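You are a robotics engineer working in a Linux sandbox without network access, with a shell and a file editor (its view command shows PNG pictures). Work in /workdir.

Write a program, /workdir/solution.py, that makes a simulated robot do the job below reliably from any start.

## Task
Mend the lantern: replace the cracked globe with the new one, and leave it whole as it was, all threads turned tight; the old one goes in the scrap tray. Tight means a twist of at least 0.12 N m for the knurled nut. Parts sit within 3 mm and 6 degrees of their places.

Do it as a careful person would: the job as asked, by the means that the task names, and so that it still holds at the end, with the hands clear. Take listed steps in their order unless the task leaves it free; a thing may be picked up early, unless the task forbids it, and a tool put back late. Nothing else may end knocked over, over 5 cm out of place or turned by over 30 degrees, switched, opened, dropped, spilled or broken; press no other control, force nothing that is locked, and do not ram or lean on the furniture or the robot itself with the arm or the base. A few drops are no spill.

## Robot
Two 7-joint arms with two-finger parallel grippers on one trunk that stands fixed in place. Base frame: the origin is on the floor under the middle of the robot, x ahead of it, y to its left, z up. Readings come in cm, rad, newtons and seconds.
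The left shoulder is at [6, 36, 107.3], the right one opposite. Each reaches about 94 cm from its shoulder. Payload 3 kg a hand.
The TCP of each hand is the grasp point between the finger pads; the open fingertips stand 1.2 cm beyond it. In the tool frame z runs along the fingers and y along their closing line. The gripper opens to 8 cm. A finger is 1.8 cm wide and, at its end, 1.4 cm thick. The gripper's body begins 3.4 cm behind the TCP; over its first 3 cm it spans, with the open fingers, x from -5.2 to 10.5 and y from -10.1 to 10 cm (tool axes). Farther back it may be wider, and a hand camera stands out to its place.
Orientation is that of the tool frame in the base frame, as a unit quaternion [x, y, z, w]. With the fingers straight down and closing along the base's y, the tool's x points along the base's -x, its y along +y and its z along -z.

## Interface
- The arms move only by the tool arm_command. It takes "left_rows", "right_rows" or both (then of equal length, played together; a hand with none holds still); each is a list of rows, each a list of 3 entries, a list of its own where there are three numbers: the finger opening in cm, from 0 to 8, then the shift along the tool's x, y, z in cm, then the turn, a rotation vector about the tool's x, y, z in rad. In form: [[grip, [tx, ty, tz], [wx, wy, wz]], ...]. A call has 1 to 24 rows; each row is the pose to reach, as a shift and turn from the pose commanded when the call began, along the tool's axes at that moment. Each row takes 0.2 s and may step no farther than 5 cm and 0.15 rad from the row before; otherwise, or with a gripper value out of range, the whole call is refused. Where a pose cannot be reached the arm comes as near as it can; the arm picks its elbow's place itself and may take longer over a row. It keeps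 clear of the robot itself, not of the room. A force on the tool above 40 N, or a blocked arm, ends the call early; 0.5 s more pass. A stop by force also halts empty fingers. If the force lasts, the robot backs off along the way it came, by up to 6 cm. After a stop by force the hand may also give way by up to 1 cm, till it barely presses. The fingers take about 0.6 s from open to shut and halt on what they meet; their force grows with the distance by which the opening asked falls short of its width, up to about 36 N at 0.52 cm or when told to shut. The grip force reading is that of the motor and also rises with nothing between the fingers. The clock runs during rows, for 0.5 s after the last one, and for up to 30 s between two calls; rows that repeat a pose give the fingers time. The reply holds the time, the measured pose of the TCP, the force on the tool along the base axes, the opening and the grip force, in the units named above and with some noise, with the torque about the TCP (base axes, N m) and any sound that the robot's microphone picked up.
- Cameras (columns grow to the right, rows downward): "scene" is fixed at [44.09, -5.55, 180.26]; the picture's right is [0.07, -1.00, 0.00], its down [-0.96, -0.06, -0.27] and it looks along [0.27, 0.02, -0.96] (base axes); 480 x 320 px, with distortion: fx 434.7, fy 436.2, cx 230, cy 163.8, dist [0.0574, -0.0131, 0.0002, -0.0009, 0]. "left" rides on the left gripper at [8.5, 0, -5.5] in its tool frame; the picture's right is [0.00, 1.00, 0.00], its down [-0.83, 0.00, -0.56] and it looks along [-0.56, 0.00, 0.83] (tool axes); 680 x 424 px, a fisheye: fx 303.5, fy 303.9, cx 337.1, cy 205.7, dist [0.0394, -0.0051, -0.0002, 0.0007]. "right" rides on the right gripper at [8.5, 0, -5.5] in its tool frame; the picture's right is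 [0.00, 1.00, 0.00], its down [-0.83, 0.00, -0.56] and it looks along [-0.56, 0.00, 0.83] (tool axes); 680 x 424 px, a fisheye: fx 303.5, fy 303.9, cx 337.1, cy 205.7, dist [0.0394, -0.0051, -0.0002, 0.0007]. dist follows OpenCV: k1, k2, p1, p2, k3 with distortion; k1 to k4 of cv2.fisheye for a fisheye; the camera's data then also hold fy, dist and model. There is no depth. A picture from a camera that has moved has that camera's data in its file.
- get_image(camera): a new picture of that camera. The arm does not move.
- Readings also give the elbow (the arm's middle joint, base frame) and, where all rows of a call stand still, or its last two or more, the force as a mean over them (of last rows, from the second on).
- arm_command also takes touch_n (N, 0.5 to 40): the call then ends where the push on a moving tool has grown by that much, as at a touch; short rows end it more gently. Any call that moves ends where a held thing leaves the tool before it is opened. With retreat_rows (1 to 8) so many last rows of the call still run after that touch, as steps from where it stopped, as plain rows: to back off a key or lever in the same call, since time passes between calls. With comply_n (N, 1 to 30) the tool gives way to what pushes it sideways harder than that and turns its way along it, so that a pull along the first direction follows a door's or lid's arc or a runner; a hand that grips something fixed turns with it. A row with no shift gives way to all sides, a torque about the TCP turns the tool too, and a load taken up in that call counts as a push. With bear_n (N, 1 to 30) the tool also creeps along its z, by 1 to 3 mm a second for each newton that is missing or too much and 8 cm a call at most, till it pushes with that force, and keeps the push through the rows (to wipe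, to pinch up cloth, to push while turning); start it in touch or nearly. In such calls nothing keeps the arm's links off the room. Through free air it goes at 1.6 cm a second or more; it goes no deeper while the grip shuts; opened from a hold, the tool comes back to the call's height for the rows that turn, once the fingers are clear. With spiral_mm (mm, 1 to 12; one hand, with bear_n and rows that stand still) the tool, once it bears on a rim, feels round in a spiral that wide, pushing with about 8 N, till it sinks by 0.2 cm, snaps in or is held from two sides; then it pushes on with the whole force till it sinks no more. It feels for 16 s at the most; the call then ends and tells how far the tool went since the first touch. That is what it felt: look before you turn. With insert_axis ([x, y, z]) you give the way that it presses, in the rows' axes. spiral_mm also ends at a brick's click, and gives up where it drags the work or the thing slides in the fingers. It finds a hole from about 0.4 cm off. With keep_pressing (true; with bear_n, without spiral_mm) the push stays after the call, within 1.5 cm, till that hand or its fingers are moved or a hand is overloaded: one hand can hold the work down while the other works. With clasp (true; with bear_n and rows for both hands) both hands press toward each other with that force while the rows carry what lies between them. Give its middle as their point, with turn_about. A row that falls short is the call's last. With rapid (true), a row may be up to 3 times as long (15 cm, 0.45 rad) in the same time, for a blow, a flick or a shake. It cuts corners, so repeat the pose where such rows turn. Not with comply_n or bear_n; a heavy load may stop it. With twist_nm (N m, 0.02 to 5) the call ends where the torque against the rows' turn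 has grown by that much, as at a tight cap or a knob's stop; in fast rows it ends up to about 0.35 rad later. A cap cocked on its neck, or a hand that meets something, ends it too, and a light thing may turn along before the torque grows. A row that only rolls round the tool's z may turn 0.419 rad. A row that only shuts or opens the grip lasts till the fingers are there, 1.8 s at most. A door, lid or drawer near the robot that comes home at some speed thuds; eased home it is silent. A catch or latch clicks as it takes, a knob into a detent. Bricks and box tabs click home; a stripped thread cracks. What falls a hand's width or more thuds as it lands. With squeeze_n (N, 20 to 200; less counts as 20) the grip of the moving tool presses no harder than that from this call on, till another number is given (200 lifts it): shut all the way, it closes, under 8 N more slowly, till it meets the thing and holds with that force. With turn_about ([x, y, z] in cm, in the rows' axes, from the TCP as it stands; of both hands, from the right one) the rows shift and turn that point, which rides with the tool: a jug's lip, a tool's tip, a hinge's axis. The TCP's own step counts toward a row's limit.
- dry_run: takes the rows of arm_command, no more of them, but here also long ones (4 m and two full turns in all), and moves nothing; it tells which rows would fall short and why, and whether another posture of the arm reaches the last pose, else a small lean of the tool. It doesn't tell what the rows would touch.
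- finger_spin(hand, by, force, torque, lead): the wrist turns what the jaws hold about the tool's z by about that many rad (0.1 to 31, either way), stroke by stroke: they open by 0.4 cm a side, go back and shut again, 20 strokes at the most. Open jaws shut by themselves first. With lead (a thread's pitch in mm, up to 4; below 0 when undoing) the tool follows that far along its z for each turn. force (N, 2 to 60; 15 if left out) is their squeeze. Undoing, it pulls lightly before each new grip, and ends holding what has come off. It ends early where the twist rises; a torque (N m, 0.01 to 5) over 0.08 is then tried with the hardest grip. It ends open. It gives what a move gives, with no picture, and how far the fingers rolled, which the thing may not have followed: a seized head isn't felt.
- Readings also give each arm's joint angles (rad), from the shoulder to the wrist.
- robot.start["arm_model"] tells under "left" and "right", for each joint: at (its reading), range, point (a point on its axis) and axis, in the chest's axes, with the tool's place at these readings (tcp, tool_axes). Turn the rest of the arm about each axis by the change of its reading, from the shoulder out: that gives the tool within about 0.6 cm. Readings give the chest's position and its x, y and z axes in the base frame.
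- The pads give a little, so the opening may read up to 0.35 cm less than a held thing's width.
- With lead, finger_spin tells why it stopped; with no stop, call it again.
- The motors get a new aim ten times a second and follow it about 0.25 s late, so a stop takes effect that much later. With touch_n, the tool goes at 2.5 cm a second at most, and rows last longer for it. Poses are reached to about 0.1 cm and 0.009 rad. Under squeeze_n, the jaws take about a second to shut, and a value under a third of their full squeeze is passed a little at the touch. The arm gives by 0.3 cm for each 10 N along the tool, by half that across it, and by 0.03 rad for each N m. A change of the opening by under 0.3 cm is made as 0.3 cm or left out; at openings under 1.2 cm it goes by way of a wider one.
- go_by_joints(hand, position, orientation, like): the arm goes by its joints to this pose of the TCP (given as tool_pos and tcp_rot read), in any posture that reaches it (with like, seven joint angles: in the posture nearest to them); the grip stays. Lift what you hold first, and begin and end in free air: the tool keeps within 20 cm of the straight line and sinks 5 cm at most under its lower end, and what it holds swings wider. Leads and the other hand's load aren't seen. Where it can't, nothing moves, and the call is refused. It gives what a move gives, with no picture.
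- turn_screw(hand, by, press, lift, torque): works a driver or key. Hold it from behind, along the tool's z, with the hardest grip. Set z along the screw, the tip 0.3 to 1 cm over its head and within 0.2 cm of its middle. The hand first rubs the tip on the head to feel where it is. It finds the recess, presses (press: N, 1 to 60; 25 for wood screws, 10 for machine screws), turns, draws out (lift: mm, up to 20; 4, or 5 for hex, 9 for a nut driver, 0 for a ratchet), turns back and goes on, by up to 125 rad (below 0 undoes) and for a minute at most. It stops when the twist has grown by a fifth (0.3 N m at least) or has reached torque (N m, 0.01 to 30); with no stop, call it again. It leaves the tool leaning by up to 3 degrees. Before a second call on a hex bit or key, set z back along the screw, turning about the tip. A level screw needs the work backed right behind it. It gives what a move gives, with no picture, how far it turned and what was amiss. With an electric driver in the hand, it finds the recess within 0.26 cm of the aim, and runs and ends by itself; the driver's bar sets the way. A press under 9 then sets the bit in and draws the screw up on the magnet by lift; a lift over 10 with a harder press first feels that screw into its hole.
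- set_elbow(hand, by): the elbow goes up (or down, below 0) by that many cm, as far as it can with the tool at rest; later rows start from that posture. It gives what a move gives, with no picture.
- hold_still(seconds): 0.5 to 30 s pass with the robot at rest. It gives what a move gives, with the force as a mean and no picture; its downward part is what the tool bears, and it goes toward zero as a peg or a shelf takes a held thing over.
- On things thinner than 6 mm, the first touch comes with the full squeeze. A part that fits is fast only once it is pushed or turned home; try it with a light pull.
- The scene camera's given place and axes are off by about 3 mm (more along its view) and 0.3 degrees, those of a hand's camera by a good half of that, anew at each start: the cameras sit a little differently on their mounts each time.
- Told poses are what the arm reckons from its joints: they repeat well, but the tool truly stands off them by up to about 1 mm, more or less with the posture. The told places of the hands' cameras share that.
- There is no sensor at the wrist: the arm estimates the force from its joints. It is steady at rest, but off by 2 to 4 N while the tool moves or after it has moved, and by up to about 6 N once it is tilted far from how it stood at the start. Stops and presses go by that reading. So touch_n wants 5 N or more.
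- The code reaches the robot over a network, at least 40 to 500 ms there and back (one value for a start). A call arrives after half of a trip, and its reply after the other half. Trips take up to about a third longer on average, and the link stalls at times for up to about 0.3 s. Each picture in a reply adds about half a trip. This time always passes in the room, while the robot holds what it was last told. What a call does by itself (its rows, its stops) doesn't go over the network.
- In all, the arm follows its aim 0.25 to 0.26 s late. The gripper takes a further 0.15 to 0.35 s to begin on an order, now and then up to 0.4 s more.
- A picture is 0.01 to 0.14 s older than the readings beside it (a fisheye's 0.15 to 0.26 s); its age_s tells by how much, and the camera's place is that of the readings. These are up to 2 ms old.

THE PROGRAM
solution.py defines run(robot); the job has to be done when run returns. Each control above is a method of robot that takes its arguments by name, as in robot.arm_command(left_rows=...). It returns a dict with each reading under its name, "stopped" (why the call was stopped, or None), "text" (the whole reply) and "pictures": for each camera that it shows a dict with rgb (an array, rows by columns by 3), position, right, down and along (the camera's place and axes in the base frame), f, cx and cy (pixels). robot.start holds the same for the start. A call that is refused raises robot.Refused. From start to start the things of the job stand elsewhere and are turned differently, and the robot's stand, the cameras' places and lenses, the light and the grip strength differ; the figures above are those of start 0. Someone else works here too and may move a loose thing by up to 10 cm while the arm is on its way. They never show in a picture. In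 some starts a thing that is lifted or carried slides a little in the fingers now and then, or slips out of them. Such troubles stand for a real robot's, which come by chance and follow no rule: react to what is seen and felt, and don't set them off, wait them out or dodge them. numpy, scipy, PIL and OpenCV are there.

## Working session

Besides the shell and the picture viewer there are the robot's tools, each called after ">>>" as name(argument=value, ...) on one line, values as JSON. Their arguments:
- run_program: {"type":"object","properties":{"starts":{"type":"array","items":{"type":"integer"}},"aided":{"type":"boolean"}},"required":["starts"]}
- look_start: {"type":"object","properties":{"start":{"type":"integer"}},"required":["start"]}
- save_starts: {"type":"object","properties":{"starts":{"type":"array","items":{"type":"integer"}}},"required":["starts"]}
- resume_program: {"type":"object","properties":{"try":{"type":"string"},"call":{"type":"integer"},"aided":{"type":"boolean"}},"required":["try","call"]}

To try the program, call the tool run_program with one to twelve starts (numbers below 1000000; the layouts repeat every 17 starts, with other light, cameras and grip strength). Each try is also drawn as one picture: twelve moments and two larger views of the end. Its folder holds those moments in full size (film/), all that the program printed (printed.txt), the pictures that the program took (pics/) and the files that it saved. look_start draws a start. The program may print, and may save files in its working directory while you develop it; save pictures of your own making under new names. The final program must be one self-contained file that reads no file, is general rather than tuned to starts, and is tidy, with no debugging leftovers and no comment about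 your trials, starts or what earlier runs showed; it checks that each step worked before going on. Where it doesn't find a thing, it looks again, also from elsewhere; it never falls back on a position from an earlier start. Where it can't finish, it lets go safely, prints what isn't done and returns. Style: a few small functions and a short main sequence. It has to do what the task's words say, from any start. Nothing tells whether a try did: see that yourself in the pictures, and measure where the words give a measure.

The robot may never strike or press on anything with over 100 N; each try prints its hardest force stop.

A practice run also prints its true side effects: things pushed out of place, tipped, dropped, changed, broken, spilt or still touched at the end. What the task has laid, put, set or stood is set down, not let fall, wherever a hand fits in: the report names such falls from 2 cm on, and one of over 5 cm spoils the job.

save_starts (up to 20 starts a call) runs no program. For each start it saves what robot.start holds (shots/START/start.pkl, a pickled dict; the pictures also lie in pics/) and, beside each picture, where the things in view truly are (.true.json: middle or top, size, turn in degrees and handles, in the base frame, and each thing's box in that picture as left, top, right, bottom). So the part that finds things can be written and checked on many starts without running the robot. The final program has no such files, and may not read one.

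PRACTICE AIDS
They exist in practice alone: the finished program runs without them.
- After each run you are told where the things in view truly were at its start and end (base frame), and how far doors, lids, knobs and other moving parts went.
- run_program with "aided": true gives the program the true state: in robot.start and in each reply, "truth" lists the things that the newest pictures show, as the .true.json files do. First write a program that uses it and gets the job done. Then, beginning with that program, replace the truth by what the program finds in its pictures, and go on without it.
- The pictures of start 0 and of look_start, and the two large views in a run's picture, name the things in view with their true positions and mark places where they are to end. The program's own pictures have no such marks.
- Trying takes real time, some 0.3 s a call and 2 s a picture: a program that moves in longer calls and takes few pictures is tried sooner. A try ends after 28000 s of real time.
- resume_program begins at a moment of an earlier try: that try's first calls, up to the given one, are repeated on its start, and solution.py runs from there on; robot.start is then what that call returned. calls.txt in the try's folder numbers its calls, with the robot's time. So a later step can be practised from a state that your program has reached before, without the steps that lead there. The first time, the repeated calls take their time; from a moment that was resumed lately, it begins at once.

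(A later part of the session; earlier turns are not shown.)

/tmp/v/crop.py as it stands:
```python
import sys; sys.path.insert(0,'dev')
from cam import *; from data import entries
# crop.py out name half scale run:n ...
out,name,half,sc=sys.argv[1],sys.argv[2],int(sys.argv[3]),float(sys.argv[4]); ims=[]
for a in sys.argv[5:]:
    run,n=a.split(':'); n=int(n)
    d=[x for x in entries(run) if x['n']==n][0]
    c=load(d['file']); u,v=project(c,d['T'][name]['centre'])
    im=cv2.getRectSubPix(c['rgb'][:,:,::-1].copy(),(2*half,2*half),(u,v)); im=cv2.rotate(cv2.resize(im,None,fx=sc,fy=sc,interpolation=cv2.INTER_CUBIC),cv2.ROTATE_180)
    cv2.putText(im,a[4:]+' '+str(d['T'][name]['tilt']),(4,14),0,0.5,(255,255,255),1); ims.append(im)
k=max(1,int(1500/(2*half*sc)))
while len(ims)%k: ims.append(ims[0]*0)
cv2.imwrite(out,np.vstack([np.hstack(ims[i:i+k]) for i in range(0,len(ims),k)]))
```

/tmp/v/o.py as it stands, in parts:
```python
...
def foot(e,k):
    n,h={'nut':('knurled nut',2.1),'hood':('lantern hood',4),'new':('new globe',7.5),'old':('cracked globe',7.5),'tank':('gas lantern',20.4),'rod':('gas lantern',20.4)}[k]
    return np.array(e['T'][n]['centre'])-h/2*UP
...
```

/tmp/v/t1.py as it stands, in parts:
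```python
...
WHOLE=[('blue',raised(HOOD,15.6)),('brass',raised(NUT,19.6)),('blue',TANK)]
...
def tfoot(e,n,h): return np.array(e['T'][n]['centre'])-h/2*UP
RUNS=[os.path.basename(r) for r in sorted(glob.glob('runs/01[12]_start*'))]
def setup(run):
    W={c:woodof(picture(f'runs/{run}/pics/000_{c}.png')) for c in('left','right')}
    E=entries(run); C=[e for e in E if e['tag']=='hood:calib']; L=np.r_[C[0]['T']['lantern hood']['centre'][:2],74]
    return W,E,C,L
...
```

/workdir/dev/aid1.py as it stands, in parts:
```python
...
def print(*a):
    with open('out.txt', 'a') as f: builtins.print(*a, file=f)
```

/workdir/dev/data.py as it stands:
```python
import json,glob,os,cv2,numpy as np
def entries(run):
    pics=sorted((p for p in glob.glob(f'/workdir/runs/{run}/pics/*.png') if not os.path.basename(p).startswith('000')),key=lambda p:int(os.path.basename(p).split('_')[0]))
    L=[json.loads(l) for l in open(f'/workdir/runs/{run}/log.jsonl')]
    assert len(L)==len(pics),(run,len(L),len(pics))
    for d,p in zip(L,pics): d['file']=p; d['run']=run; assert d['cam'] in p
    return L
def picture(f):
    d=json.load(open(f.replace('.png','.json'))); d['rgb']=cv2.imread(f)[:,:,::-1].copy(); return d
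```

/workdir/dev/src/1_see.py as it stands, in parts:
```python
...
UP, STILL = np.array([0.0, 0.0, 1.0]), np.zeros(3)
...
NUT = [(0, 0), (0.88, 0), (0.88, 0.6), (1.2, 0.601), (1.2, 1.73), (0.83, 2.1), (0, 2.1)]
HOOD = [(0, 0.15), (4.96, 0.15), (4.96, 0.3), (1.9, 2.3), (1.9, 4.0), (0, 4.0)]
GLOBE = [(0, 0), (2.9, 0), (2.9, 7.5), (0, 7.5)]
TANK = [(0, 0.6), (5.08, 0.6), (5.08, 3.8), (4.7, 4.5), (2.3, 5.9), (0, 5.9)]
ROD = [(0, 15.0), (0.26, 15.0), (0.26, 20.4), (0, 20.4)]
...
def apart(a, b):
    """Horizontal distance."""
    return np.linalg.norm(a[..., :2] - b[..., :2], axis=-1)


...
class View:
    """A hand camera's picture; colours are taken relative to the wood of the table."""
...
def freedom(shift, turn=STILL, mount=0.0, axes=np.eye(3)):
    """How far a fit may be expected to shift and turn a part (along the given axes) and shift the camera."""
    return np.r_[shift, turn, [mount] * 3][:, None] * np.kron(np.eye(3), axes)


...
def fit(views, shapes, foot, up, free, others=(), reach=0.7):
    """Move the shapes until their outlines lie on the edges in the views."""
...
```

View /tmp/v/a.png

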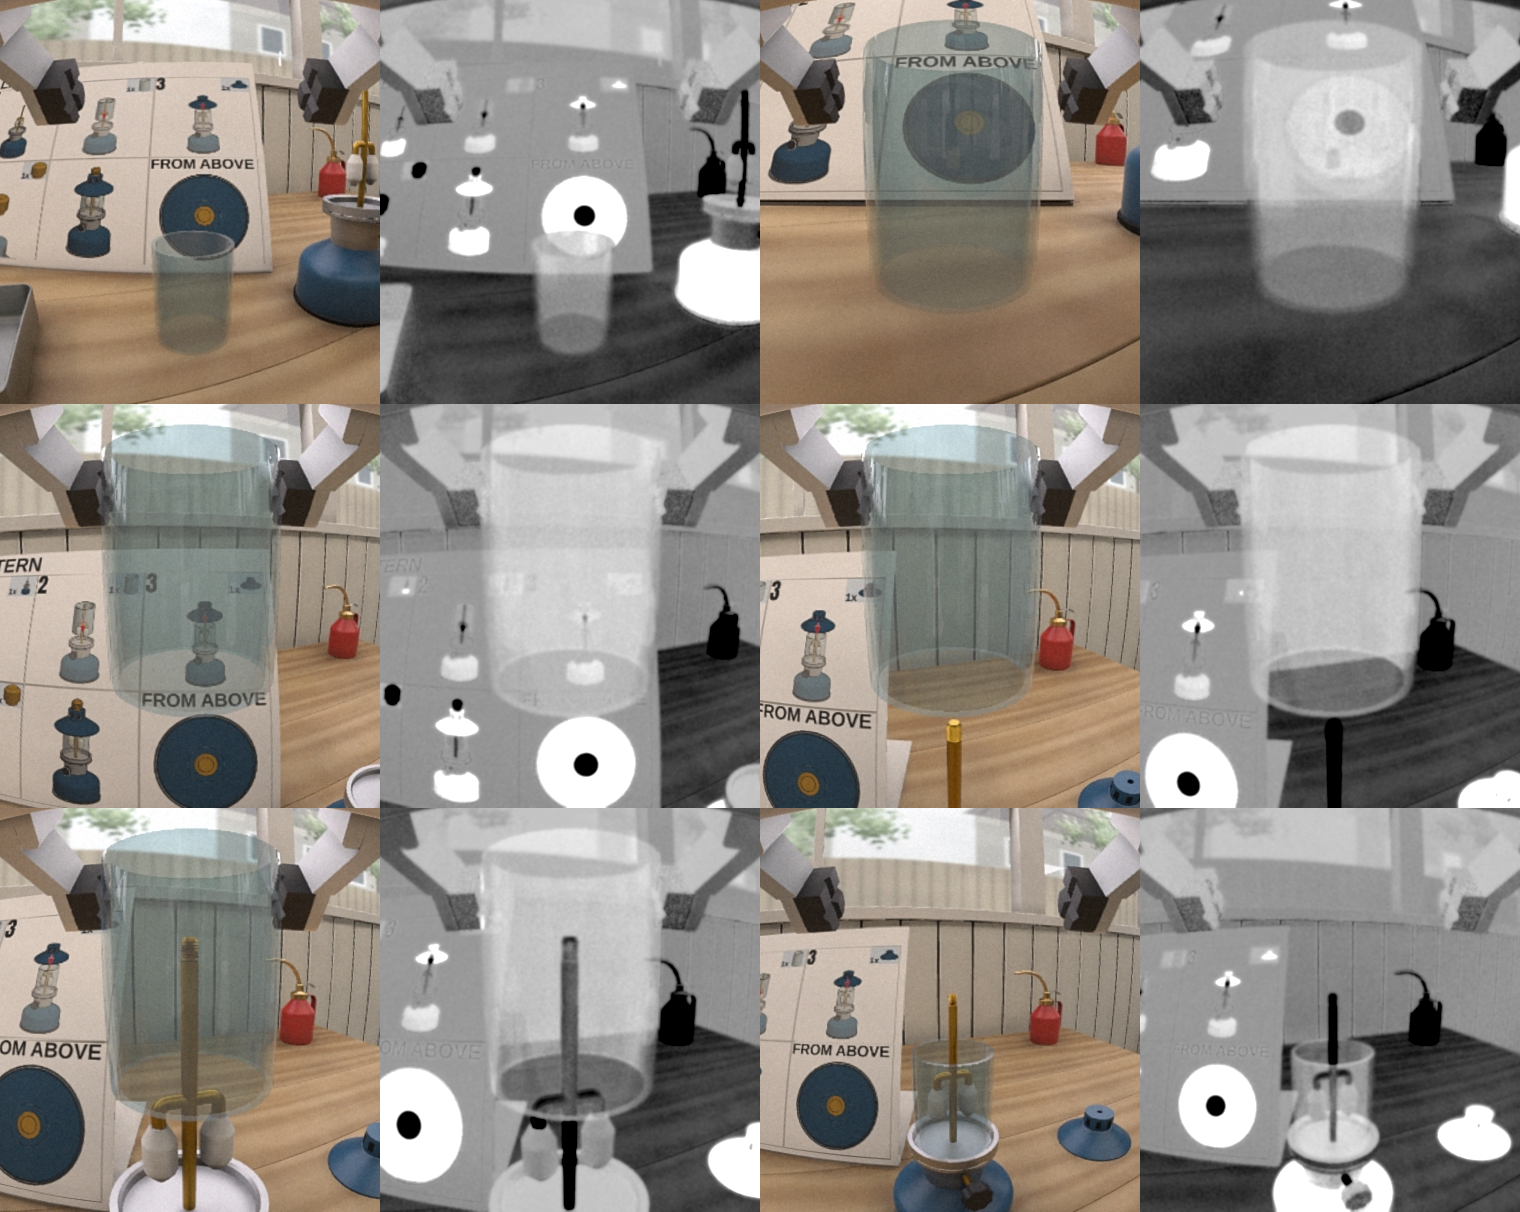

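```bash
cd /workdir; cat dev/x2.py; tail -n 30 runs/014_start25/out.txt | cut -c1-220; tail -n 12 runs/012_start1/out.txt | cut -c1-260; cat runs/012_start1/printed.txt | tail -n 8 | cut -c1-600; python3 /tmp/v/crop.py /tmp/v/a.png "knurled nut" 50 2.5 012_start0:208 012_start0:210 012_start0:212 012_start0:226 012_start0:231 012_start0:233 012_start0:235 012_start0:242 012_start0:256 012_start0:48 012_start0:46 012_start0:38 $(python3 - <<'E'
import sys; sys.path.insert(0,'dev')
from data import *
print(' '.join(f"012_start6:{e['n']}" for e in entries('012_start6') if e['n']>=230 and e['T']['knurled nut']['tilt']>20 and e['cam']=='right')[:200].rsplit(' ',1)[0])
E
)
```

```text
def _state(job, tag, r=None):
    T = job.robot.T; L, N = T['gas lantern'], T['knurled nut']
    print(tag, 'tcp', job.arm.pos, 'L', L['centre'], L['yaw'], L['tilt'], 'N', N['centre'], (N['yaw'] - L['yaw']) % 360, N['tilt'], r and (r['right_force'], r['right_torque'][2]))
def _grab(job, part, heading):
    a = job.arm; rot = tool_axes(heading); a.opening = part.width + 2
    job.travel(np.r_[part.foot[:2], 103], rot); job.spot(part)
    a.move(job.grip_pos(part, part.foot, rot), rot); job.spot(part); a.settle(job.grip_pos(part, part.foot, rot), rot); a.grip(0)
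def _roll(job, d, dz=0, n=None):
    n = int(abs(d) / 0.3) + 1
    r = job.robot.arm_command(right_rows=[[0, [0, 0, -dz * k / n], [0, 0, d * k / n]] for k in range(1, n + 1)]); job.arm.note(r); return r
def _run(robot):
    job = Job(robot); a = job.arm
    job.left.move(np.array([42, 38, 113.0]), tool_axes(-25, 20))
    job.overview(job.nut)
    _grab(job, job.nut, -75); job.pressed_roll(-0.8)
    job.spin(-17); job.spin(-15.5); job.spin(-2.5); _state(job, 'spun')
    first = True
    for dz, ecc in ((0, 0), (-0.15, 0), (0, 0.25), (0.05, 0.25), (-0.1, 0.15)):
        print('CASE', dz, ecc)
        job.spot(job.nut); _grab(job, job.nut, -70)
        a.play([([ecc, 0, -dz], 0 * UP)])
        for k in range(7):
            r = _roll(job, -0.6, 0.01); _state(job, 'roll', r)
        a.move(a.pos + 0.7 * UP, step=0.2); _state(job, 'lift')
        if job.robot.T['gas lantern']['centre'][2] > 84.5:
            a.move(a.pos - 0.7 * UP, step=0.2); a.grip(4); job.spot(job.nut); a.move(a.pos + 5 * UP); a.move(a.pos, tool_axes(60)); continue
        a.move(a.pos + UP); job.spot(job.body); rot = a.rot
        pos = job.body.foot + 19.6 * UP - rot.apply(job.in_hand(job.nut)); a.settle(pos + 1.5 * UP, rot)
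        a.move(pos - UP, rot, 0.25, touch_n=5); _state(job, 'touch'); _roll(job, 1.8, -0.03); _state(job, 'on'); a.grip(4); a.move(a.pos + 5 * UP)
93 MOVED nut [ 73.   -24.    94.25] -> [ 72.9  -23.8   95.95] 0 hand [ 72.93 -23.82  97.64]
touch tcp [ 72.98 -23.99  95.93] L [73.0, -24.0, 84.2] -90.0 0 N [73.0, -24.0, 95.3] 41.0 0 None
on tcp [ 73.01 -23.97  95.91] L [73.0, -24.0, 84.2] -90.0 0 N [73.0, -24.0, 95.3] 298.0 0 None
CASE 0.05 0.25
102 MOVED nut [ 72.9  -23.8   95.95] -> [ 73.   -24.    94.25] 0 hand [ 73.01 -23.94 100.91]
roll tcp [ 72.98 -23.82  95.95] L [73.0, -23.9, 84.2] -89.0 0 N [73.0, -23.8, 95.3] 331.0 0 ([1.3, -4.0, -0.3], -0.1)
roll tcp [ 73.   -23.83  95.95] L [73.0, -23.9, 84.2] -89.0 0 N [73.0, -23.8, 95.3] 5.0 0 ([1.9, -2.7, 0.7], -0.12)
roll tcp [ 72.97 -23.78  95.97] L [73.0, -23.8, 84.2] -89.0 0 N [72.9, -23.8, 95.3] 40.0 0 ([3.0, -4.8, 0.0], -0.13)
roll tcp [ 73.   -23.84  95.95] L [73.0, -23.9, 84.2] -89.0 0 N [73.0, -23.8, 95.3] 74.0 0 ([2.2, -2.7, -0.4], 0.0)
roll tcp [ 72.96 -23.79  95.96] L [73.0, -23.9, 84.2] -89.0 0 N [73.0, -23.8, 95.3] 109.0 0 ([2.1, -2.9, 0.7], -0.18)
roll tcp [ 72.98 -23.81  95.96] L [73.0, -23.9, 84.2] -89.0 0 N [73.0, -23.8, 95.3] 143.0 0 ([1.2, -3.2, -0.1], -0.13)
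roll tcp [ 72.95 -23.77  95.97] L [73.0, -23.8, 84.2] -89.0 0 N [72.9, -23.8, 95.3] 177.0 0 ([1.4, -2.8, -0.2], -0.05)
lift tcp [ 72.89 -23.74  96.7 ] L [73.1, -23.9, 84.2] -89.0 0 N [72.9, -23.7, 96.1] 177.0 0 None
122 MOVED nut [ 73.   -24.    94.25] -> [ 72.9  -23.7   96.05] 0 hand [ 72.94 -23.69  97.72]
touch tcp [ 73.09 -23.92  95.94] L [73.1, -23.9, 84.2] -89.0 0 N [73.1, -23.9, 95.3] 177.0 0 None
on tcp [ 73.13 -23.9   95.92] L [73.1, -23.9, 84.2] -89.0 0 N [73.1, -23.9, 95.3] 74.0 0 None
CASE -0.1 0.15
130 MOVED nut [ 72.9  -23.7   96.05] -> [ 73.1  -23.9   94.25] 0 hand [ 73.08 -23.83 100.92]
roll tcp [ 73.08 -23.85  95.88] L [73.1, -23.9, 84.2] -89.0 0 N [73.1, -23.9, 95.3] 108.0 0 ([-2.7, -3.9, 1.4], -0.18)
roll tcp [ 73.08 -23.86  95.89] L [73.1, -23.9, 84.2] -89.0 0 N [73.1, -23.9, 95.3] 143.0 0 ([-2.1, -3.5, 2.8], -0.04)
roll tcp [ 73.09 -23.85  95.91] L [73.1, -23.9, 84.2] -89.0 0 N [73.1, -23.8, 95.3] 177.0 0 ([-1.9, -3.6, 2.0], -0.1)
roll tcp [ 73.08 -23.86  95.9 ] L [73.1, -23.9, 84.2] -89.0 0 N [73.1, -23.8, 95.3] 212.0 0 ([-1.2, -4.5, 2.4], -0.07)
roll tcp [ 73.07 -23.85  95.91] L [73.1, -23.9, 84.2] -89.0 0 N [73.1, -23.8, 95.3] 246.0 1 ([1.2, -4.4, 1.8], -0.1)
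roll tcp [ 73.07 -23.83  95.91] L [73.1, -23.9, 84.2] -89.0 0 N [73.1, -23.8, 95.3] 281.0 1 ([1.9, -3.9, 1.6], -0.11)
roll tcp [ 73.1  -23.85  95.9 ] L [73.1, -23.9, 84.2] -89.0 0 N [73.1, -23.8, 95.3] 315.0 0 ([2.3, -4.1, 1.5], 0.01)
lift tcp [ 73.06 -23.74  96.49] L [73.1, -23.9, 84.2] -89.0 0 N [73.0, -23.7, 95.9] 315.0 1 None
150 MOVED nut [ 73.1  -23.9   94.25] -> [ 73.   -23.7   95.85] 1 hand [ 73.06 -23.75  97.56]
touch tcp [ 73.12 -23.94  95.92] L [73.1, -23.9, 84.2] -88.0 0 N [73.1, -23.9, 95.3] 314.0 0 None
on tcp [ 73.14 -24.01  95.89] L [73.1, -23.9, 84.2] -89.0 0 N [73.1, -24.0, 95.3] 211.0 0 None
END 158 357.3 {'new globe': ([84.3, -10.3, 77.7], 85.0, 0), 'lantern hood': ([73.1, -24.0, 91.6], -89.0, 0), 'knurled nut': ([73.1, -23.9, 95.3], 122.0, 0), 'cracked globe': ([73.1, -23.9, 86.6], -89.0, 0), 'gas lantern 
fit nut True [-0.04  0.05  0.65]
spin 17.279 None 3.83 [72.94, -13.99, 95.6] [0.468, 0.602, -0.188, 1.513, 0.119, 1.042, 1.831]
234 [641] held nut [ 0.06 -0.02  0.53] tilt 0 w 3.83 at [72.92, -14.06, 95.33]
spin 15.708 None 3.83 [72.92, -14.06, 95.33] [0.476, 0.599, -0.201, 1.529, 0.138, 1.019, 1.833]
235 STOP the twist at the wrist rose to the torque asked for
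spin 4.102 the twist at the wrist rose to the torque asked for 3.81 [72.92, -14.05, 95.32] [0.11, 0.609, 0.258, 1.522, -0.166, 1.031, -0.775]
237 [678] held nut [0.01 0.03 8.64] tilt 0 w 4.11 at [72.92, -14.05, 103.34]
plan nut [ 72.9  -14.    93.65] 0.0 0.0 [ 0.18  0.53  0.17  1.43 -0.09  1.19  0.37]
248 [699] held nut [0.21 0.03 0.1 ] tilt 0 w 2.4 at [72.97, -13.9, 94.8]
250 STOP the twist at the wrist rose to the torque asked for
spin 0.0 the twist at the wrist rose to the torque asked for 3.81 [72.98, -13.89, 94.81] [0.398, 0.606, -0.099, 1.52, 0.066, 1.018, 1.37]
END 257 720.3 {'new globe': ([73.0, -13.8, 86.6], -34.0, 0), 'lantern hood': ([73.0, -13.7, 91.6], -93.0, 0), 'knurled nut': ([72.9, -13.7, 94.7], 72.0, 0), 'cracked globe': ([71.1, 22.1, 78.1], -70.0, 0), 'gas lantern valve knob': ([68.4, -13.4, 81.2], None, 
```

View /tmp/v/a.png

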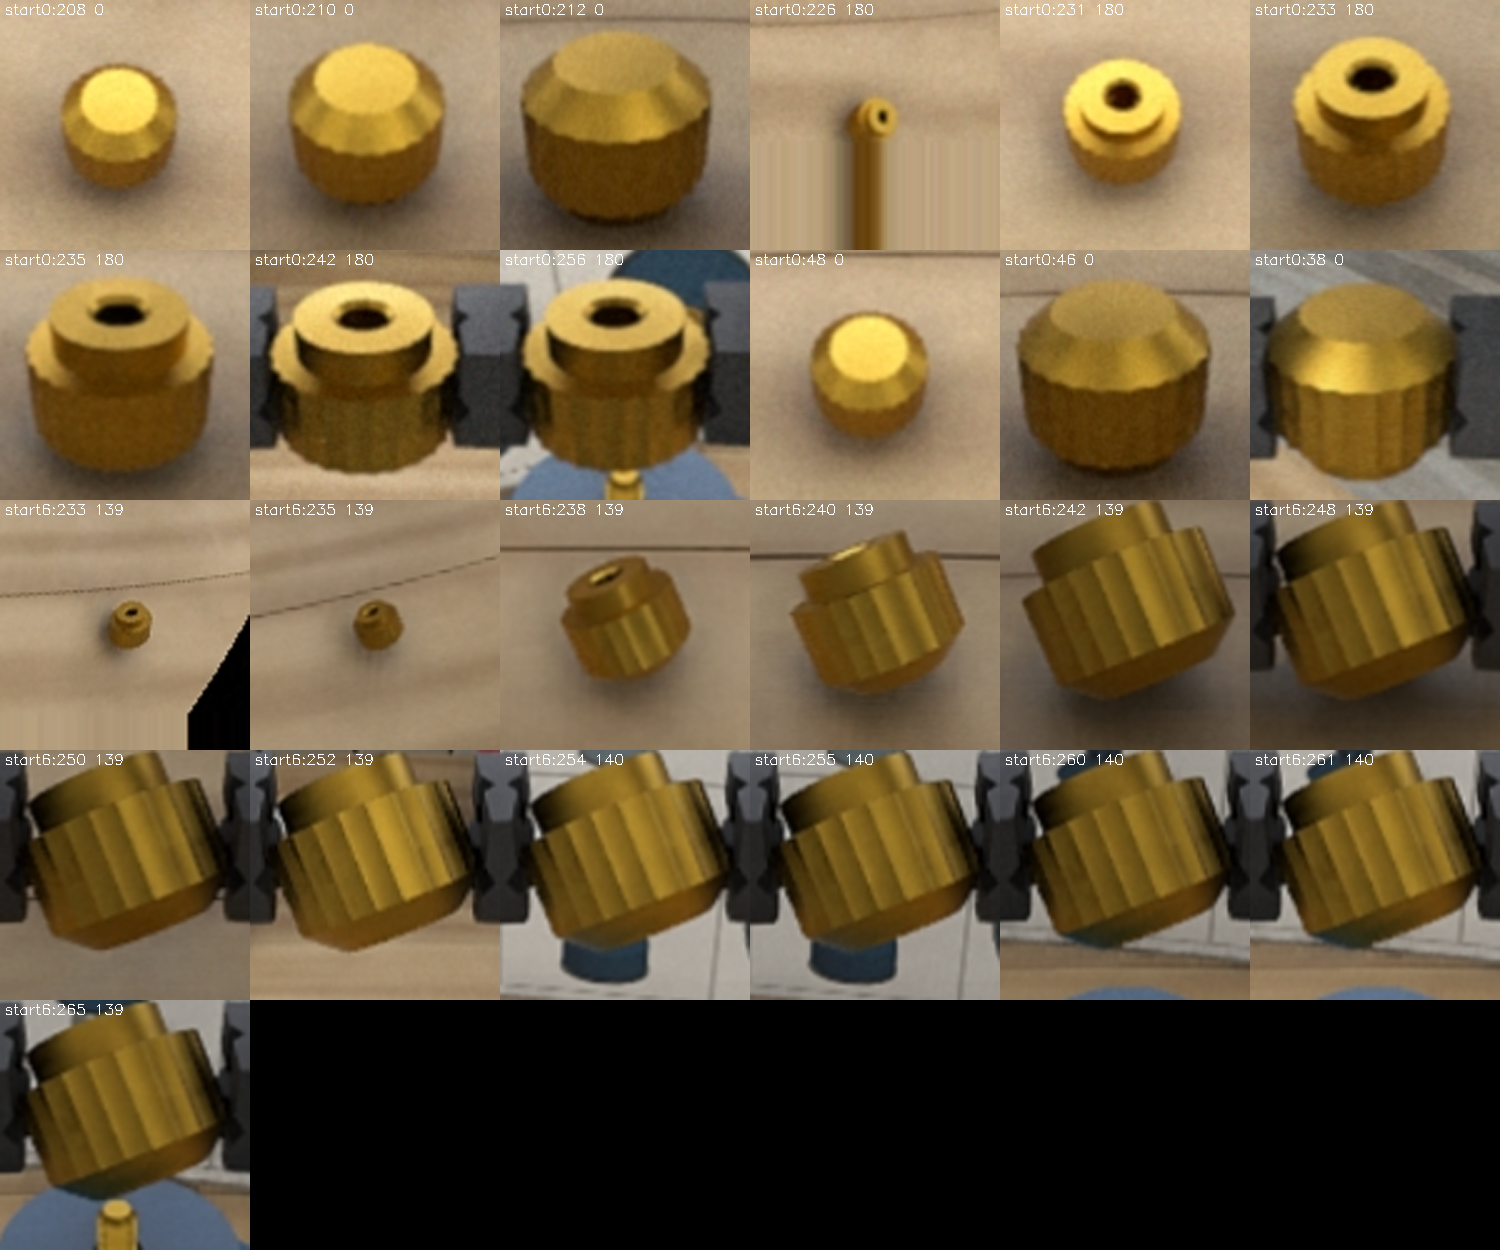

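```bash
cd /workdir; cat > /tmp/v/t2.py <<'E'
exec(open('/tmp/v/t1.py').read().split("if __name__")[0])
from collections import defaultdict
from multiprocessing import Pool
P={'nut':('knurled nut',2.1,[('brass',NUT)]),'hood':('lantern hood',4,[('blue',HOOD)]),'new globe':('new globe',7.5,[('glass',GLOBE)]),'cracked globe':('cracked globe',7.5,[('soot',GLOBE)]),'lantern':('gas lantern',20.4,[('blue',TANK),('brass',ROD)])}
def one(run):
    rng=np.random.default_rng(0); out=[]
    W,E,C,L=setup(run)
    V=[View(picture(e['file']),W['right']) for e in C+[e for e in E if 'overview' in e['tag']][:2]]
    g=fit(V,WHOLE,L+.2,UP,freedom([1,1,1],mount=0.2)); g=fit(V,WHOLE,g.foot,UP,freedom([1,1,1],mount=0.2),reach=.4)
    dz=(g.foot[2]-74)*UP; seen=defaultdict(int)
    for e in E:
        if e['cam']!='right' or ':' not in e['tag']: continue
        k,tag=e['tag'].split(':',1)
        if tag in('calib','overview') or (len(sys.argv)>1 and k not in sys.argv[1:]): continue
        n,h,sh=P[k]
        if e['T'][n].get('tilt',0)>2: continue
        F=tfoot(e,n,h); v=[View(picture(e['file']),W['right'],g.mount)]
        oth=[(t,p,tfoot(e,P[j][0],P[j][1])+dz,UP) for j in('nut','hood','lantern') if j!=k for t,p in P[j][2]]
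        held='held' in tag
        a=rng.uniform(0,7); d=np.array([np.cos(a),np.sin(a),0])
        fr=freedom([.3,.3,.3],[.03,.03,0]) if held else freedom([.5,.5,.05])
        f=fit(v,sh,F+dz+0.25*d,UP,fr,oth); m=fit(v,sh,F+dz+4*d,UP,fr,oth)
        R=Rot.from_quat(e['rot']); hd=Rot.from_euler('z',np.arctan2(*np.cross(R.apply([0,1,0]),UP)[1::-1]))
        place='L' if apart(F,L)<1.5 else 'T'
        ht=round(F[2]-74) if tag in('held:fit',) else round(e['pos'][2]-74) if k=='lantern' else round(float(np.linalg.norm(np.array(e['pos'])-F))/2)*2 if 'take' in tag else 0
        out.append(((k,place,tag,ht),np.r_[hd.inv().apply(f.foot-F),f.support,m.support,np.degrees(np.arccos(f.up[2].clip(-1,1)))],run[4:],e['n']))
    return run,g.foot-L,g.mount,g.support,out
R=defaultdict(list)
for run,d,m,s,out in Pool(2).map(one,RUNS):
    if len(sys.argv)==1: print(run,d,m,round(s,2))
    for k,v,r,n in out: R[k].append((v,r,n))
for k in sorted(R):
    a=np.array([x[0] for x in R[k]]); w=R[k][a[:,3].argmin()]
    if len(a)>2: print(k,len(a),'mean',a[:,:3].mean(0),'sd',a[:,:3].std(0),'max',np.abs(a[:,:3]-a[:,:3].mean(0)).max(0),'sup %.2f..%.2f'%(a[:,3].min(),np.median(a[:,3])),'false %.2f'%a[:,4].max(),'tilt %.1f'%a[:,5].max(),w[1:])
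E
time python3 /tmp/v/t2.py
```

```text
011_start12 [ 0.05 -0.06 -0.04] [-0.02 -0.16 -0.13] 0.69
011_start3 [-0.01  0.02 -0.12] [-0.06 -0.02  0.14] 0.7
011_start5 [-0.   -0.05  0.  ] [ 0.16 -0.18 -0.14] 0.6
012_start0 [ 0.04 -0.03 -0.18] [-0.19 -0.09 -0.07] 0.69
012_start1 [ 0.03 -0.07 -0.16] [-0.07  0.1   0.1 ] 0.69
012_start10 [ 0.01 -0.01 -0.12] [-0.09  0.07  0.1 ] 0.69
012_start11 [ 0.04 -0.01 -0.05] [ 0.05 -0.19 -0.15] 0.59
012_start13 [0.06 0.01 0.27] [-0.03  0.09 -0.36] 0.61
012_start14 [ 0.17 -0.02  0.05] [-0.06  0.09 -0.01] 0.69
012_start2 [ 0.05  0.02 -0.22] [-0.01  0.17 -0.14] 0.69
012_start4 [ 0.03 -0.04  0.07] [ 0.01 -0.11  0.03] 0.66
012_start6 [ 0.04 -0.02  0.05] [-0.03 -0.06  0.34] 0.71
012_start7 [ 0.05 -0.02  0.08] [-0.09 -0.15 -0.11] 0.7
012_start8 [ 0.07 -0.15 -0.13] [0.12 0.07 0.1 ] 0.65
012_start9 [0.05 0.01 0.14] [0.3  0.03 0.18] 0.69
('cracked globe', 'L', 'held:lift', 0) 14 mean [-0.01 -0.02  0.05] sd [0.12 0.05 0.12] max [0.21 0.13 0.23] sup 0.28..0.34 false 0.14 tilt 0.7 ('start0', 94)
('cracked globe', 'L', 'held:lift1', 0) 16 mean [ 0.13 -0.07  0.13] sd [0.11 0.06 0.12] max [0.3  0.11 0.24] sup 0.28..0.33 false 0.11 tilt 1.0 ('start8', 94)
('cracked globe', 'L', 'held:shut', 0) 16 mean [ 0.07 -0.1   0.1 ] sd [0.12 0.11 0.16] max [0.28 0.38 0.35] sup 0.18..0.31 false 0.07 tilt 1.2 ('start8', 92)
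('cracked globe', 'L', 'take0.0', 6) 16 mean [-0.14 -0.01  0.03] sd [0.09 0.06 0.12] max [0.21 0.12 0.29] sup 0.27..0.31 false 0.08 tilt 0.0 ('start8', 86)
('cracked globe', 'L', 'take0.0', 12) 16 mean [ 0.11 -0.03 -0.01] sd [0.16 0.05 0.11] max [0.39 0.08 0.25] sup 0.20..0.30 false 0.13 tilt 0.0 ('start9', 83)
('cracked globe', 'L', 'take6.0', 20) 16 mean [ 0.1   0.01 -0.02] sd [0.17 0.07 0.13] max [0.33 0.14 0.29] sup 0.12..0.24 false 0.10 tilt 0.0 ('start13', 76)
('cracked globe', 'T', 'held:low', 0) 14 mean [ 0.09 -0.    0.1 ] sd [0.11 0.06 0.11] max [0.17 0.13 0.25] sup 0.33..0.41 false 0.15 tilt 0.9 ('start13', 94)
('cracked globe', 'T', 'held:over', 0) 14 mean [ 0.21 -0.02  0.16] sd [0.12 0.05 0.12] max [0.19 0.09 0.27] sup 0.34..0.38 false 0.15 tilt 0.8 ('start9', 97)
('cracked globe', 'T', 'put', 0) 14 mean [ 0.02 -0.05 -0.02] sd [0.16 0.06 0.13] max [0.35 0.13 0.29] sup 0.21..0.34 false 0.12 tilt 0.0 ('start13', 99)
('cracked globe', 'T', 'released', 0) 14 mean [-0.12 -0.01  0.04] sd [0.11 0.06 0.12] max [0.17 0.1  0.27] sup 0.25..0.38 false 0.09 tilt 0.0 ('start8', 104)
('hood', 'L', 'fitted', 0) 14 mean [-0.03 -0.05 -0.02] sd [0.08 0.04 0.13] max [0.13 0.06 0.27] sup 0.89..0.98 false 0.09 tilt 0.0 ('start1', 194)
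('hood', 'L', 'held:fit', 17) 14 mean [-0.01 -0.03 -0.02] sd [0.06 0.05 0.14] max [0.14 0.09 0.29] sup 0.61..0.64 false 0.15 tilt 0.7 ('start1', 188)
('hood', 'L', 'held:fit', 21) 10 mean [-0.02 -0.05 -0.  ] sd [0.04 0.06 0.16] max [0.06 0.11 0.36] sup 0.63..0.65 false 0.05 tilt 0.7 ('start1', 185)
('hood', 'L', 'held:fit', 22) 4 mean [-0.02 -0.03  0.06] sd [0.08 0.03 0.06] max [0.11 0.06 0.11] sup 0.62..0.64 false 0.05 tilt 0.5 ('start4', 172)
('hood', 'L', 'held:fit', 25) 14 mean [-0.03 -0.02  0.03] sd [0.04 0.05 0.15] max [0.08 0.13 0.31] sup 0.63..0.66 false 0.11 tilt 0.5 ('start7', 164)
('hood', 'L', 'held:lift', 0) 14 mean [-0.03 -0.02  0.01] sd [0.05 0.03 0.14] max [0.1  0.07 0.31] sup 0.63..0.67 false 0.06 tilt 0.4 ('start7', 63)
('hood', 'L', 'held:lift1', 0) 14 mean [-0.03 -0.04 -0.01] sd [0.06 0.04 0.13] max [0.14 0.07 0.24] sup 0.62..0.64 false 0.08 tilt 0.5 ('start1', 64)
('hood', 'L', 'held:shut', 0) 14 mean [-0.01 -0.04 -0.01] sd [0.06 0.05 0.14] max [0.18 0.12 0.3 ] sup 0.60..0.62 false 0.15 tilt 0.6 ('start1', 62)
('hood', 'L', 'held:touch', 0) 14 mean [-0.02 -0.03 -0.01] sd [0.06 0.05 0.14] max [0.1  0.07 0.3 ] sup 0.60..0.62 false 0.08 tilt 0.5 ('start2', 175)
('hood', 'L', 'released', 0) 14 mean [-0.   -0.03 -0.02] sd [0.07 0.04 0.13] max [0.15 0.07 0.3 ] sup 0.65..0.72 false 0.07 tilt 0.0 ('start2', 177)
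('hood', 'L', 'take0.0', 4) 14 mean [-0.   -0.03 -0.03] sd [0.05 0.05 0.13] max [0.12 0.11 0.29] sup 0.65..0.71 false 0.13 tilt 0.0 ('start14', 56)
('hood', 'L', 'take0.0', 6) 14 mean [ 0.01 -0.03 -0.01] sd [0.05 0.06 0.14] max [0.15 0.12 0.32] sup 0.78..0.85 false 0.12 tilt 0.0 ('start1', 54)
('hood', 'L', 'take3.0', 12) 14 mean [-0.03 -0.03 -0.02] sd [0.06 0.06 0.13] max [0.13 0.13 0.3 ] sup 0.89..0.98 false 0.06 tilt 0.0 ('start1', 52)
('hood', 'T', 'held:lift', 0) 14 mean [-0.03 -0.04  0.02] sd [0.06 0.05 0.13] max [0.13 0.13 0.27] sup 0.62..0.67 false 0.12 tilt 0.7 ('start2', 157)
('hood', 'T', 'held:lift1', 0) 14 mean [-0.04 -0.02  0.01] sd [0.05 0.06 0.15] max [0.16 0.09 0.29] sup 0.73..0.74 false 0.04 tilt 0.6 ('start0', 165)
('hood', 'T', 'held:low', 0) 14 mean [-0.03 -0.04 -0.01] sd [0.06 0.05 0.14] max [0.16 0.11 0.29] sup 0.73..0.74 false 0.07 tilt 0.7 ('start14', 71)
('hood', 'T', 'held:over', 0) 14 mean [-0.02 -0.03  0.02] sd [0.06 0.05 0.16] max [0.18 0.13 0.36] sup 0.61..0.66 false 0.06 tilt 0.5 ('start5', 65)
('hood', 'T', 'held:shut', 0) 14 mean [-0.03 -0.03  0.  ] sd [0.06 0.04 0.14] max [0.18 0.1  0.31] sup 0.73..0.75 false 0.07 tilt 0.6 ('start14', 161)
('hood', 'T', 'put', 0) 14 mean [-0.02 -0.04 -0.03] sd [0.06 0.06 0.13] max [0.18 0.11 0.27] sup 0.92..0.98 false 0.03 tilt 0.0 ('start13', 71)
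('hood', 'T', 'released', 0) 14 mean [-0.01 -0.03 -0.02] sd [0.05 0.06 0.14] max [0.15 0.1  0.3 ] sup 0.80..0.82 false 0.04 tilt 0.0 ('start0', 74)
('hood', 'T', 'take0.0', 4) 14 mean [-0.01 -0.03 -0.02] sd [0.05 0.06 0.14] max [0.15 0.11 0.3 ] sup 0.79..0.82 false 0.09 tilt 0.0 ('start5', 155)
('hood', 'T', 'take0.0', 6) 14 mean [-0.01 -0.03 -0.01] sd [0.05 0.07 0.14] max [0.13 0.11 0.3 ] sup 0.92..0.94 false 0.09 tilt 0.0 ('start5', 153)
('hood', 'T', 'take3.0', 12) 14 mean [-0.02 -0.03 -0.04] sd [0.08 0.08 0.13] max [0.17 0.14 0.28] sup 0.84..0.98 false 0.04 tilt 0.0 ('start5', 151)
('lantern', 'L', 'beside', 29) 14 mean [ 0.01  0.01 -0.02] sd [0.07 0.06 0.13] max [0.12 0.14 0.29] sup 0.66..0.68 false 0.19 tilt 0.0 ('start1', 176)
('lantern', 'L', 'fit', 17) 13 mean [ 0.23 -0.01 -0.02] sd [0.11 0.04 0.13] max [0.19 0.08 0.28] sup 0.11..0.15 false 0.04 tilt 0.0 ('start9', 156)
('lantern', 'L', 'fit', 21) 14 mean [-0.08 -0.04 -0.01] sd [0.09 0.04 0.13] max [0.24 0.09 0.29] sup 0.46..0.60 false 0.02 tilt 0.0 ('start8', 188)
('lantern', 'L', 'fit', 22) 13 mean [-0.08 -0.3  -0.02] sd [0.11 0.13 0.14] max [0.3  0.41 0.3 ] sup 0.00..0.01 false 0.02 tilt 0.0 ('start13', 129)
('lantern', 'L', 'fit', 23) 15 mean [-0.06 -0.02 -0.01] sd [0.11 0.05 0.13] max [0.29 0.11 0.29] sup 0.00..0.64 false 0.47 tilt 0.0 ('start6', 158)
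('lantern', 'L', 'fit', 24) 14 mean [-0.08 -0.03 -0.02] sd [0.06 0.04 0.13] max [0.13 0.09 0.29] sup 0.63..0.69 false 0.22 tilt 0.0 ('start8', 221)
('lantern', 'L', 'fit', 25) 14 mean [-0.09 -0.03 -0.01] sd [0.06 0.05 0.13] max [0.12 0.13 0.29] sup 0.53..0.60 false 0.04 tilt 0.0 ('start8', 182)
('lantern', 'L', 'fit', 28) 13 mean [-0.6  -0.02 -0.03] sd [0.27 0.05 0.14] max [0.46 0.09 0.3 ] sup 0.73..0.78 false 0.36 tilt 0.0 ('start13', 124)
('lantern', 'L', 'fit', 29) 43 mean [-0.11 -0.02 -0.01] sd [0.15 0.06 0.13] max [0.47 0.15 0.29] sup 0.42..0.73 false 0.09 tilt 0.0 ('start5', 168)
('new globe', 'L', 'fitted', 0) 14 mean [ 0.37  0.08 -0.01] sd [0.15 0.09 0.13] max [0.35 0.16 0.27] sup 0.27..0.37 false 0.20 tilt 0.0 ('start12', 172)
('new globe', 'L', 'held:fit', 11) 14 mean [-0.01 -0.03  0.07] sd [0.13 0.05 0.11] max [0.31 0.11 0.23] sup 0.41..0.46 false 0.23 tilt 0.6 ('start9', 157)
('new globe', 'L', 'held:fit', 15) 14 mean [-0.09  0.    0.04] sd [0.22 0.1  0.12] max [0.66 0.28 0.28] sup 0.25..0.40 false 0.24 tilt 2.2 ('start11', 140)
('new globe', 'L', 'held:fit', 21) 15 mean [-0.02  0.01  0.06] sd [0.1  0.05 0.1 ] max [0.2  0.08 0.2 ] sup 0.31..0.40 false 0.21 tilt 0.7 ('start9', 145)
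('new globe', 'L', 'held:fit', 22) 3 mean [-0.05 -0.03  0.01] sd [0.21 0.07 0.15] max [0.3  0.09 0.21] sup 0.35..0.42 false 0.15 tilt 0.5 ('start0', 122)
('new globe', 'L', 'held:fit', 23) 10 mean [-0.01  0.01  0.08] sd [0.1  0.06 0.07] max [0.16 0.12 0.14] sup 0.36..0.42 false 0.19 tilt 0.4 ('start8', 127)
('new globe', 'L', 'held:touch', 0) 14 mean [ 0.02 -0.01  0.04] sd [0.11 0.05 0.11] max [0.24 0.08 0.22] sup 0.35..0.39 false 0.26 tilt 0.9 ('start9', 162)
('new globe', 'L', 'released', 0) 14 mean [ 0.02 -0.01  0.02] sd [0.11 0.06 0.13] max [0.24 0.12 0.29] sup 0.18..0.28 false 0.22 tilt 0.0 ('start0', 147)
('new globe', 'T', 'held:lift', 0) 14 mean [-0.05 -0.04  0.06] sd [0.17 0.09 0.11] max [0.37 0.25 0.23] sup 0.22..0.37 false 0.14 tilt 0.9 ('start3', 120)
('new globe', 'T', 'held:lift1', 0) 14 mean [-0.02 -0.03  0.06] sd [0.12 0.06 0.11] max [0.23 0.11 0.24] sup 0.35..0.43 false 0.17 tilt 0.3 ('start9', 134)
('new globe', 'T', 'held:shut', 0) 14 mean [ 0.02 -0.03  0.07] sd [0.13 0.07 0.12] max [0.28 0.17 0.23] sup 0.28..0.35 false 0.16 tilt 0.5 ('start9', 132)
('new globe', 'T', 'take0.0', 6) 14 mean [-0.02 -0.    0.01] sd [0.2  0.07 0.13] max [0.42 0.14 0.27] sup 0.21..0.25 false 0.13 tilt 0.0 ('start9', 127)
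('new globe', 'T', 'take0.0', 12) 14 mean [ 0.29  0.01 -0.  ] sd [0.14 0.07 0.13] max [0.34 0.12 0.27] sup 0.19..0.29 false 0.18 tilt 0.0 ('start8', 112)
('new globe', 'T', 'take6.0', 20) 16 mean [ 0.32 -0.01 -0.01] sd [0.16 0.09 0.13] max [0.32 0.19 0.27] sup 0.23..0.36 false 0.12 tilt 0.0 ('start9', 109)
('nut', 'L', 'fitted', 0) 12 mean [ 0.05 -0.02 -0.02] sd [0.1  0.04 0.13] max [0.21 0.11 0.28] sup 0.66..0.72 false 0.00 tilt 0.0 ('start7', 244)
('nut', 'L', 'held:fit', 21) 12 mean [ 0.05 -0.03 -0.02] sd [0.06 0.05 0.14] max [0.13 0.08 0.33] sup 0.73..0.82 false 0.03 tilt 0.5 ('start8', 226)
('nut', 'L', 'held:fit', 23) 12 mean [ 0.05 -0.04 -0.03] sd [0.07 0.06 0.15] max [0.14 0.12 0.35] sup 0.72..0.81 false 0.06 tilt 0.8 ('start1', 221)
('nut', 'L', 'held:fit', 27) 11 mean [ 0.09 -0.04 -0.05] sd [0.05 0.07 0.14] max [0.16 0.1  0.35] sup 0.75..0.78 false 0.02 tilt 0.8 ('start1', 215)
('nut', 'L', 'held:lift', 0) 14 mean [ 0.05  0.01 -0.03] sd [0.05 0.06 0.13] max [0.12 0.1  0.28] sup 0.80..0.89 false 0.00 tilt 0.7 ('start9', 38)
('nut', 'L', 'held:lift1', 0) 15 mean [ 0.05  0.03 -0.04] sd [0.06 0.06 0.13] max [0.14 0.14 0.35] sup 0.78..0.90 false 0.00 tilt 0.7 ('start9', 36)
('nut', 'L', 'held:rolled', 0) 12 mean [ 0.07 -0.   -0.03] sd [0.07 0.05 0.13] max [0.13 0.08 0.28] sup 0.77..0.79 false 0.02 tilt 0.6 ('start9', 260)
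('nut', 'L', 'held:shut', 0) 27 mean [ 0.09 -0.02 -0.06] sd [0.07 0.04 0.14] max [0.16 0.08 0.35] sup 0.76..0.82 false 0.09 tilt 0.6 ('start8', 30)
('nut', 'L', 'held:touch', 0) 12 mean [ 0.09 -0.04 -0.04] sd [0.06 0.06 0.12] max [0.13 0.11 0.26] sup 0.78..0.85 false 0.00 tilt 0.5 ('start1', 232)
('nut', 'L', 'released', 0) 12 mean [ 0.06 -0.01 -0.01] sd [0.08 0.04 0.13] max [0.19 0.08 0.29] sup 0.80..0.82 false 0.07 tilt 0.0 ('start4', 242)
('nut', 'L', 'spun', 0) 12 mean [ 0.01 -0.03 -0.02] sd [0.05 0.04 0.13] max [0.08 0.06 0.29] sup 0.80..0.84 false 0.00 tilt 0.0 ('start14', 223)
('nut', 'L', 'take0.0', 2) 27 mean [ 0.06 -0.04 -0.02] sd [0.06 0.05 0.13] max [0.13 0.11 0.31] sup 0.79..0.84 false 0.06 tilt 0.0 ('start7', 24)
('nut', 'L', 'take0.0', 4) 27 mean [ 0.06 -0.04 -0.02] sd [0.05 0.05 0.14] max [0.15 0.11 0.31] sup 0.86..0.89 false 0.09 tilt 0.0 ('start13', 22)
('nut', 'L', 'take3.0', 10) 27 mean [ 0.05 -0.05 -0.03] sd [0.06 0.05 0.13] max [0.17 0.1  0.29] sup 0.61..0.72 false 0.00 tilt 0.0 ('start1', 20)
('nut', 'T', 'held:lift', 0) 12 mean [ 0.04 -0.05 -0.  ] sd [0.07 0.04 0.15] max [0.13 0.08 0.29] sup 0.68..0.75 false 0.00 tilt 0.7 ('start3', 200)
('nut', 'T', 'held:lift1', 0) 14 mean [ 0.06 -0.03 -0.02] sd [0.06 0.05 0.13] max [0.18 0.1  0.27] sup 0.75..0.88 false 0.00 tilt 0.7 ('start1', 210)
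('nut', 'T', 'held:low', 0) 14 mean [ 0.05 -0.03 -0.  ] sd [0.06 0.06 0.13] max [0.16 0.12 0.33] sup 0.76..0.88 false 0.00 tilt 0.7 ('start9', 43)
('nut', 'T', 'held:over', 0) 14 mean [ 0.02 -0.03 -0.01] sd [0.08 0.04 0.14] max [0.15 0.09 0.36] sup 0.68..0.75 false 0.00 tilt 0.8 ('start9', 40)
('nut', 'T', 'held:shut', 0) 14 mean [-0.05 -0.02 -0.02] sd [0.08 0.05 0.14] max [0.17 0.09 0.34] sup 0.68..0.77 false 0.00 tilt 0.5 ('start1', 208)
('nut', 'T', 'put', 0) 14 mean [-0.07 -0.05 -0.  ] sd [0.07 0.06 0.13] max [0.16 0.12 0.29] sup 0.79..0.84 false 0.00 tilt 0.0 ('start8', 49)
('nut', 'T', 'released', 0) 14 mean [ 0.   -0.05  0.02] sd [0.06 0.06 0.13] max [0.13 0.11 0.29] sup 0.76..0.86 false 0.00 tilt 0.0 ('start9', 46)
('nut', 'T', 'take0.0', 2) 14 mean [ 0.01 -0.05  0.02] sd [0.07 0.05 0.13] max [0.14 0.11 0.29] sup 0.77..0.86 false 0.00 tilt 0.0 ('start1', 202)
('nut', 'T', 'take0.0', 4) 14 mean [-0.03 -0.04  0.02] sd [0.07 0.05 0.13] max [0.14 0.11 0.3 ] sup 0.69..0.78 false 0.00 tilt 0.0 ('start12', 217)
('nut', 'T', 'take3.0', 10) 16 mean [-0.05 -0.06  0.01] sd [0.07 0.06 0.15] max [0.18 0.14 0.29] sup 0.76..0.83 false 0.00 tilt 0.0 ('start13', 206)
real	0m33.512s
user	1m0.910s
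sys	0m2.172s
```

```bash
cd /workdir; cat > /tmp/v/g3.py <<'E'
exec(open('/tmp/v/t1.py').read().split("if __name__")[0])
ims=[]
for run,tag,i,name in [('012_start1','new globe:held:fit',0,'new globe'),('012_start11','new globe:held:fit',1,'new globe'),('012_start8','new globe:take0.0',0,'new globe'),('012_start0','new globe:released',0,'new globe'),('012_start8','cracked globe:held:shut',0,'cracked globe'),('012_start13','cracked globe:take6.0',0,'cracked globe'),('012_start13','cracked globe:put',0,'cracked globe'),('012_start12' if 0 else '011_start12','new globe:fitted',0,'new globe')]:
    W,E,C,L=setup(run); e=[x for x in E if x['tag']==tag][i]
    p=picture(e['file']); v=View(p,W['right'])
    light,blue,green=[(l.T-w) for l,w in zip(v.layers,W['right'])]
    def g(x,lo,hi): return cv2.cvtColor((((x-lo)/(hi-lo)).clip(0,1)*255).astype(np.uint8),8)[::-1,::-1][20:,215:465]
    ims.append(np.hstack([p['rgb'][::-1,::-1,::-1][20:,215:465],g(blue+4*green,-.2,.8),g(blue-0.5*light if 'new' in name else -light,-.2,1.0 if 'new' in name else 2)]))
cv2.imwrite('/tmp/v/a.png',np.vstack([np.hstack(ims[i:i+2]) for i in range(0,len(ims),2)]))
E
python3 /tmp/v/g3.py
```

```text
(no output)
```

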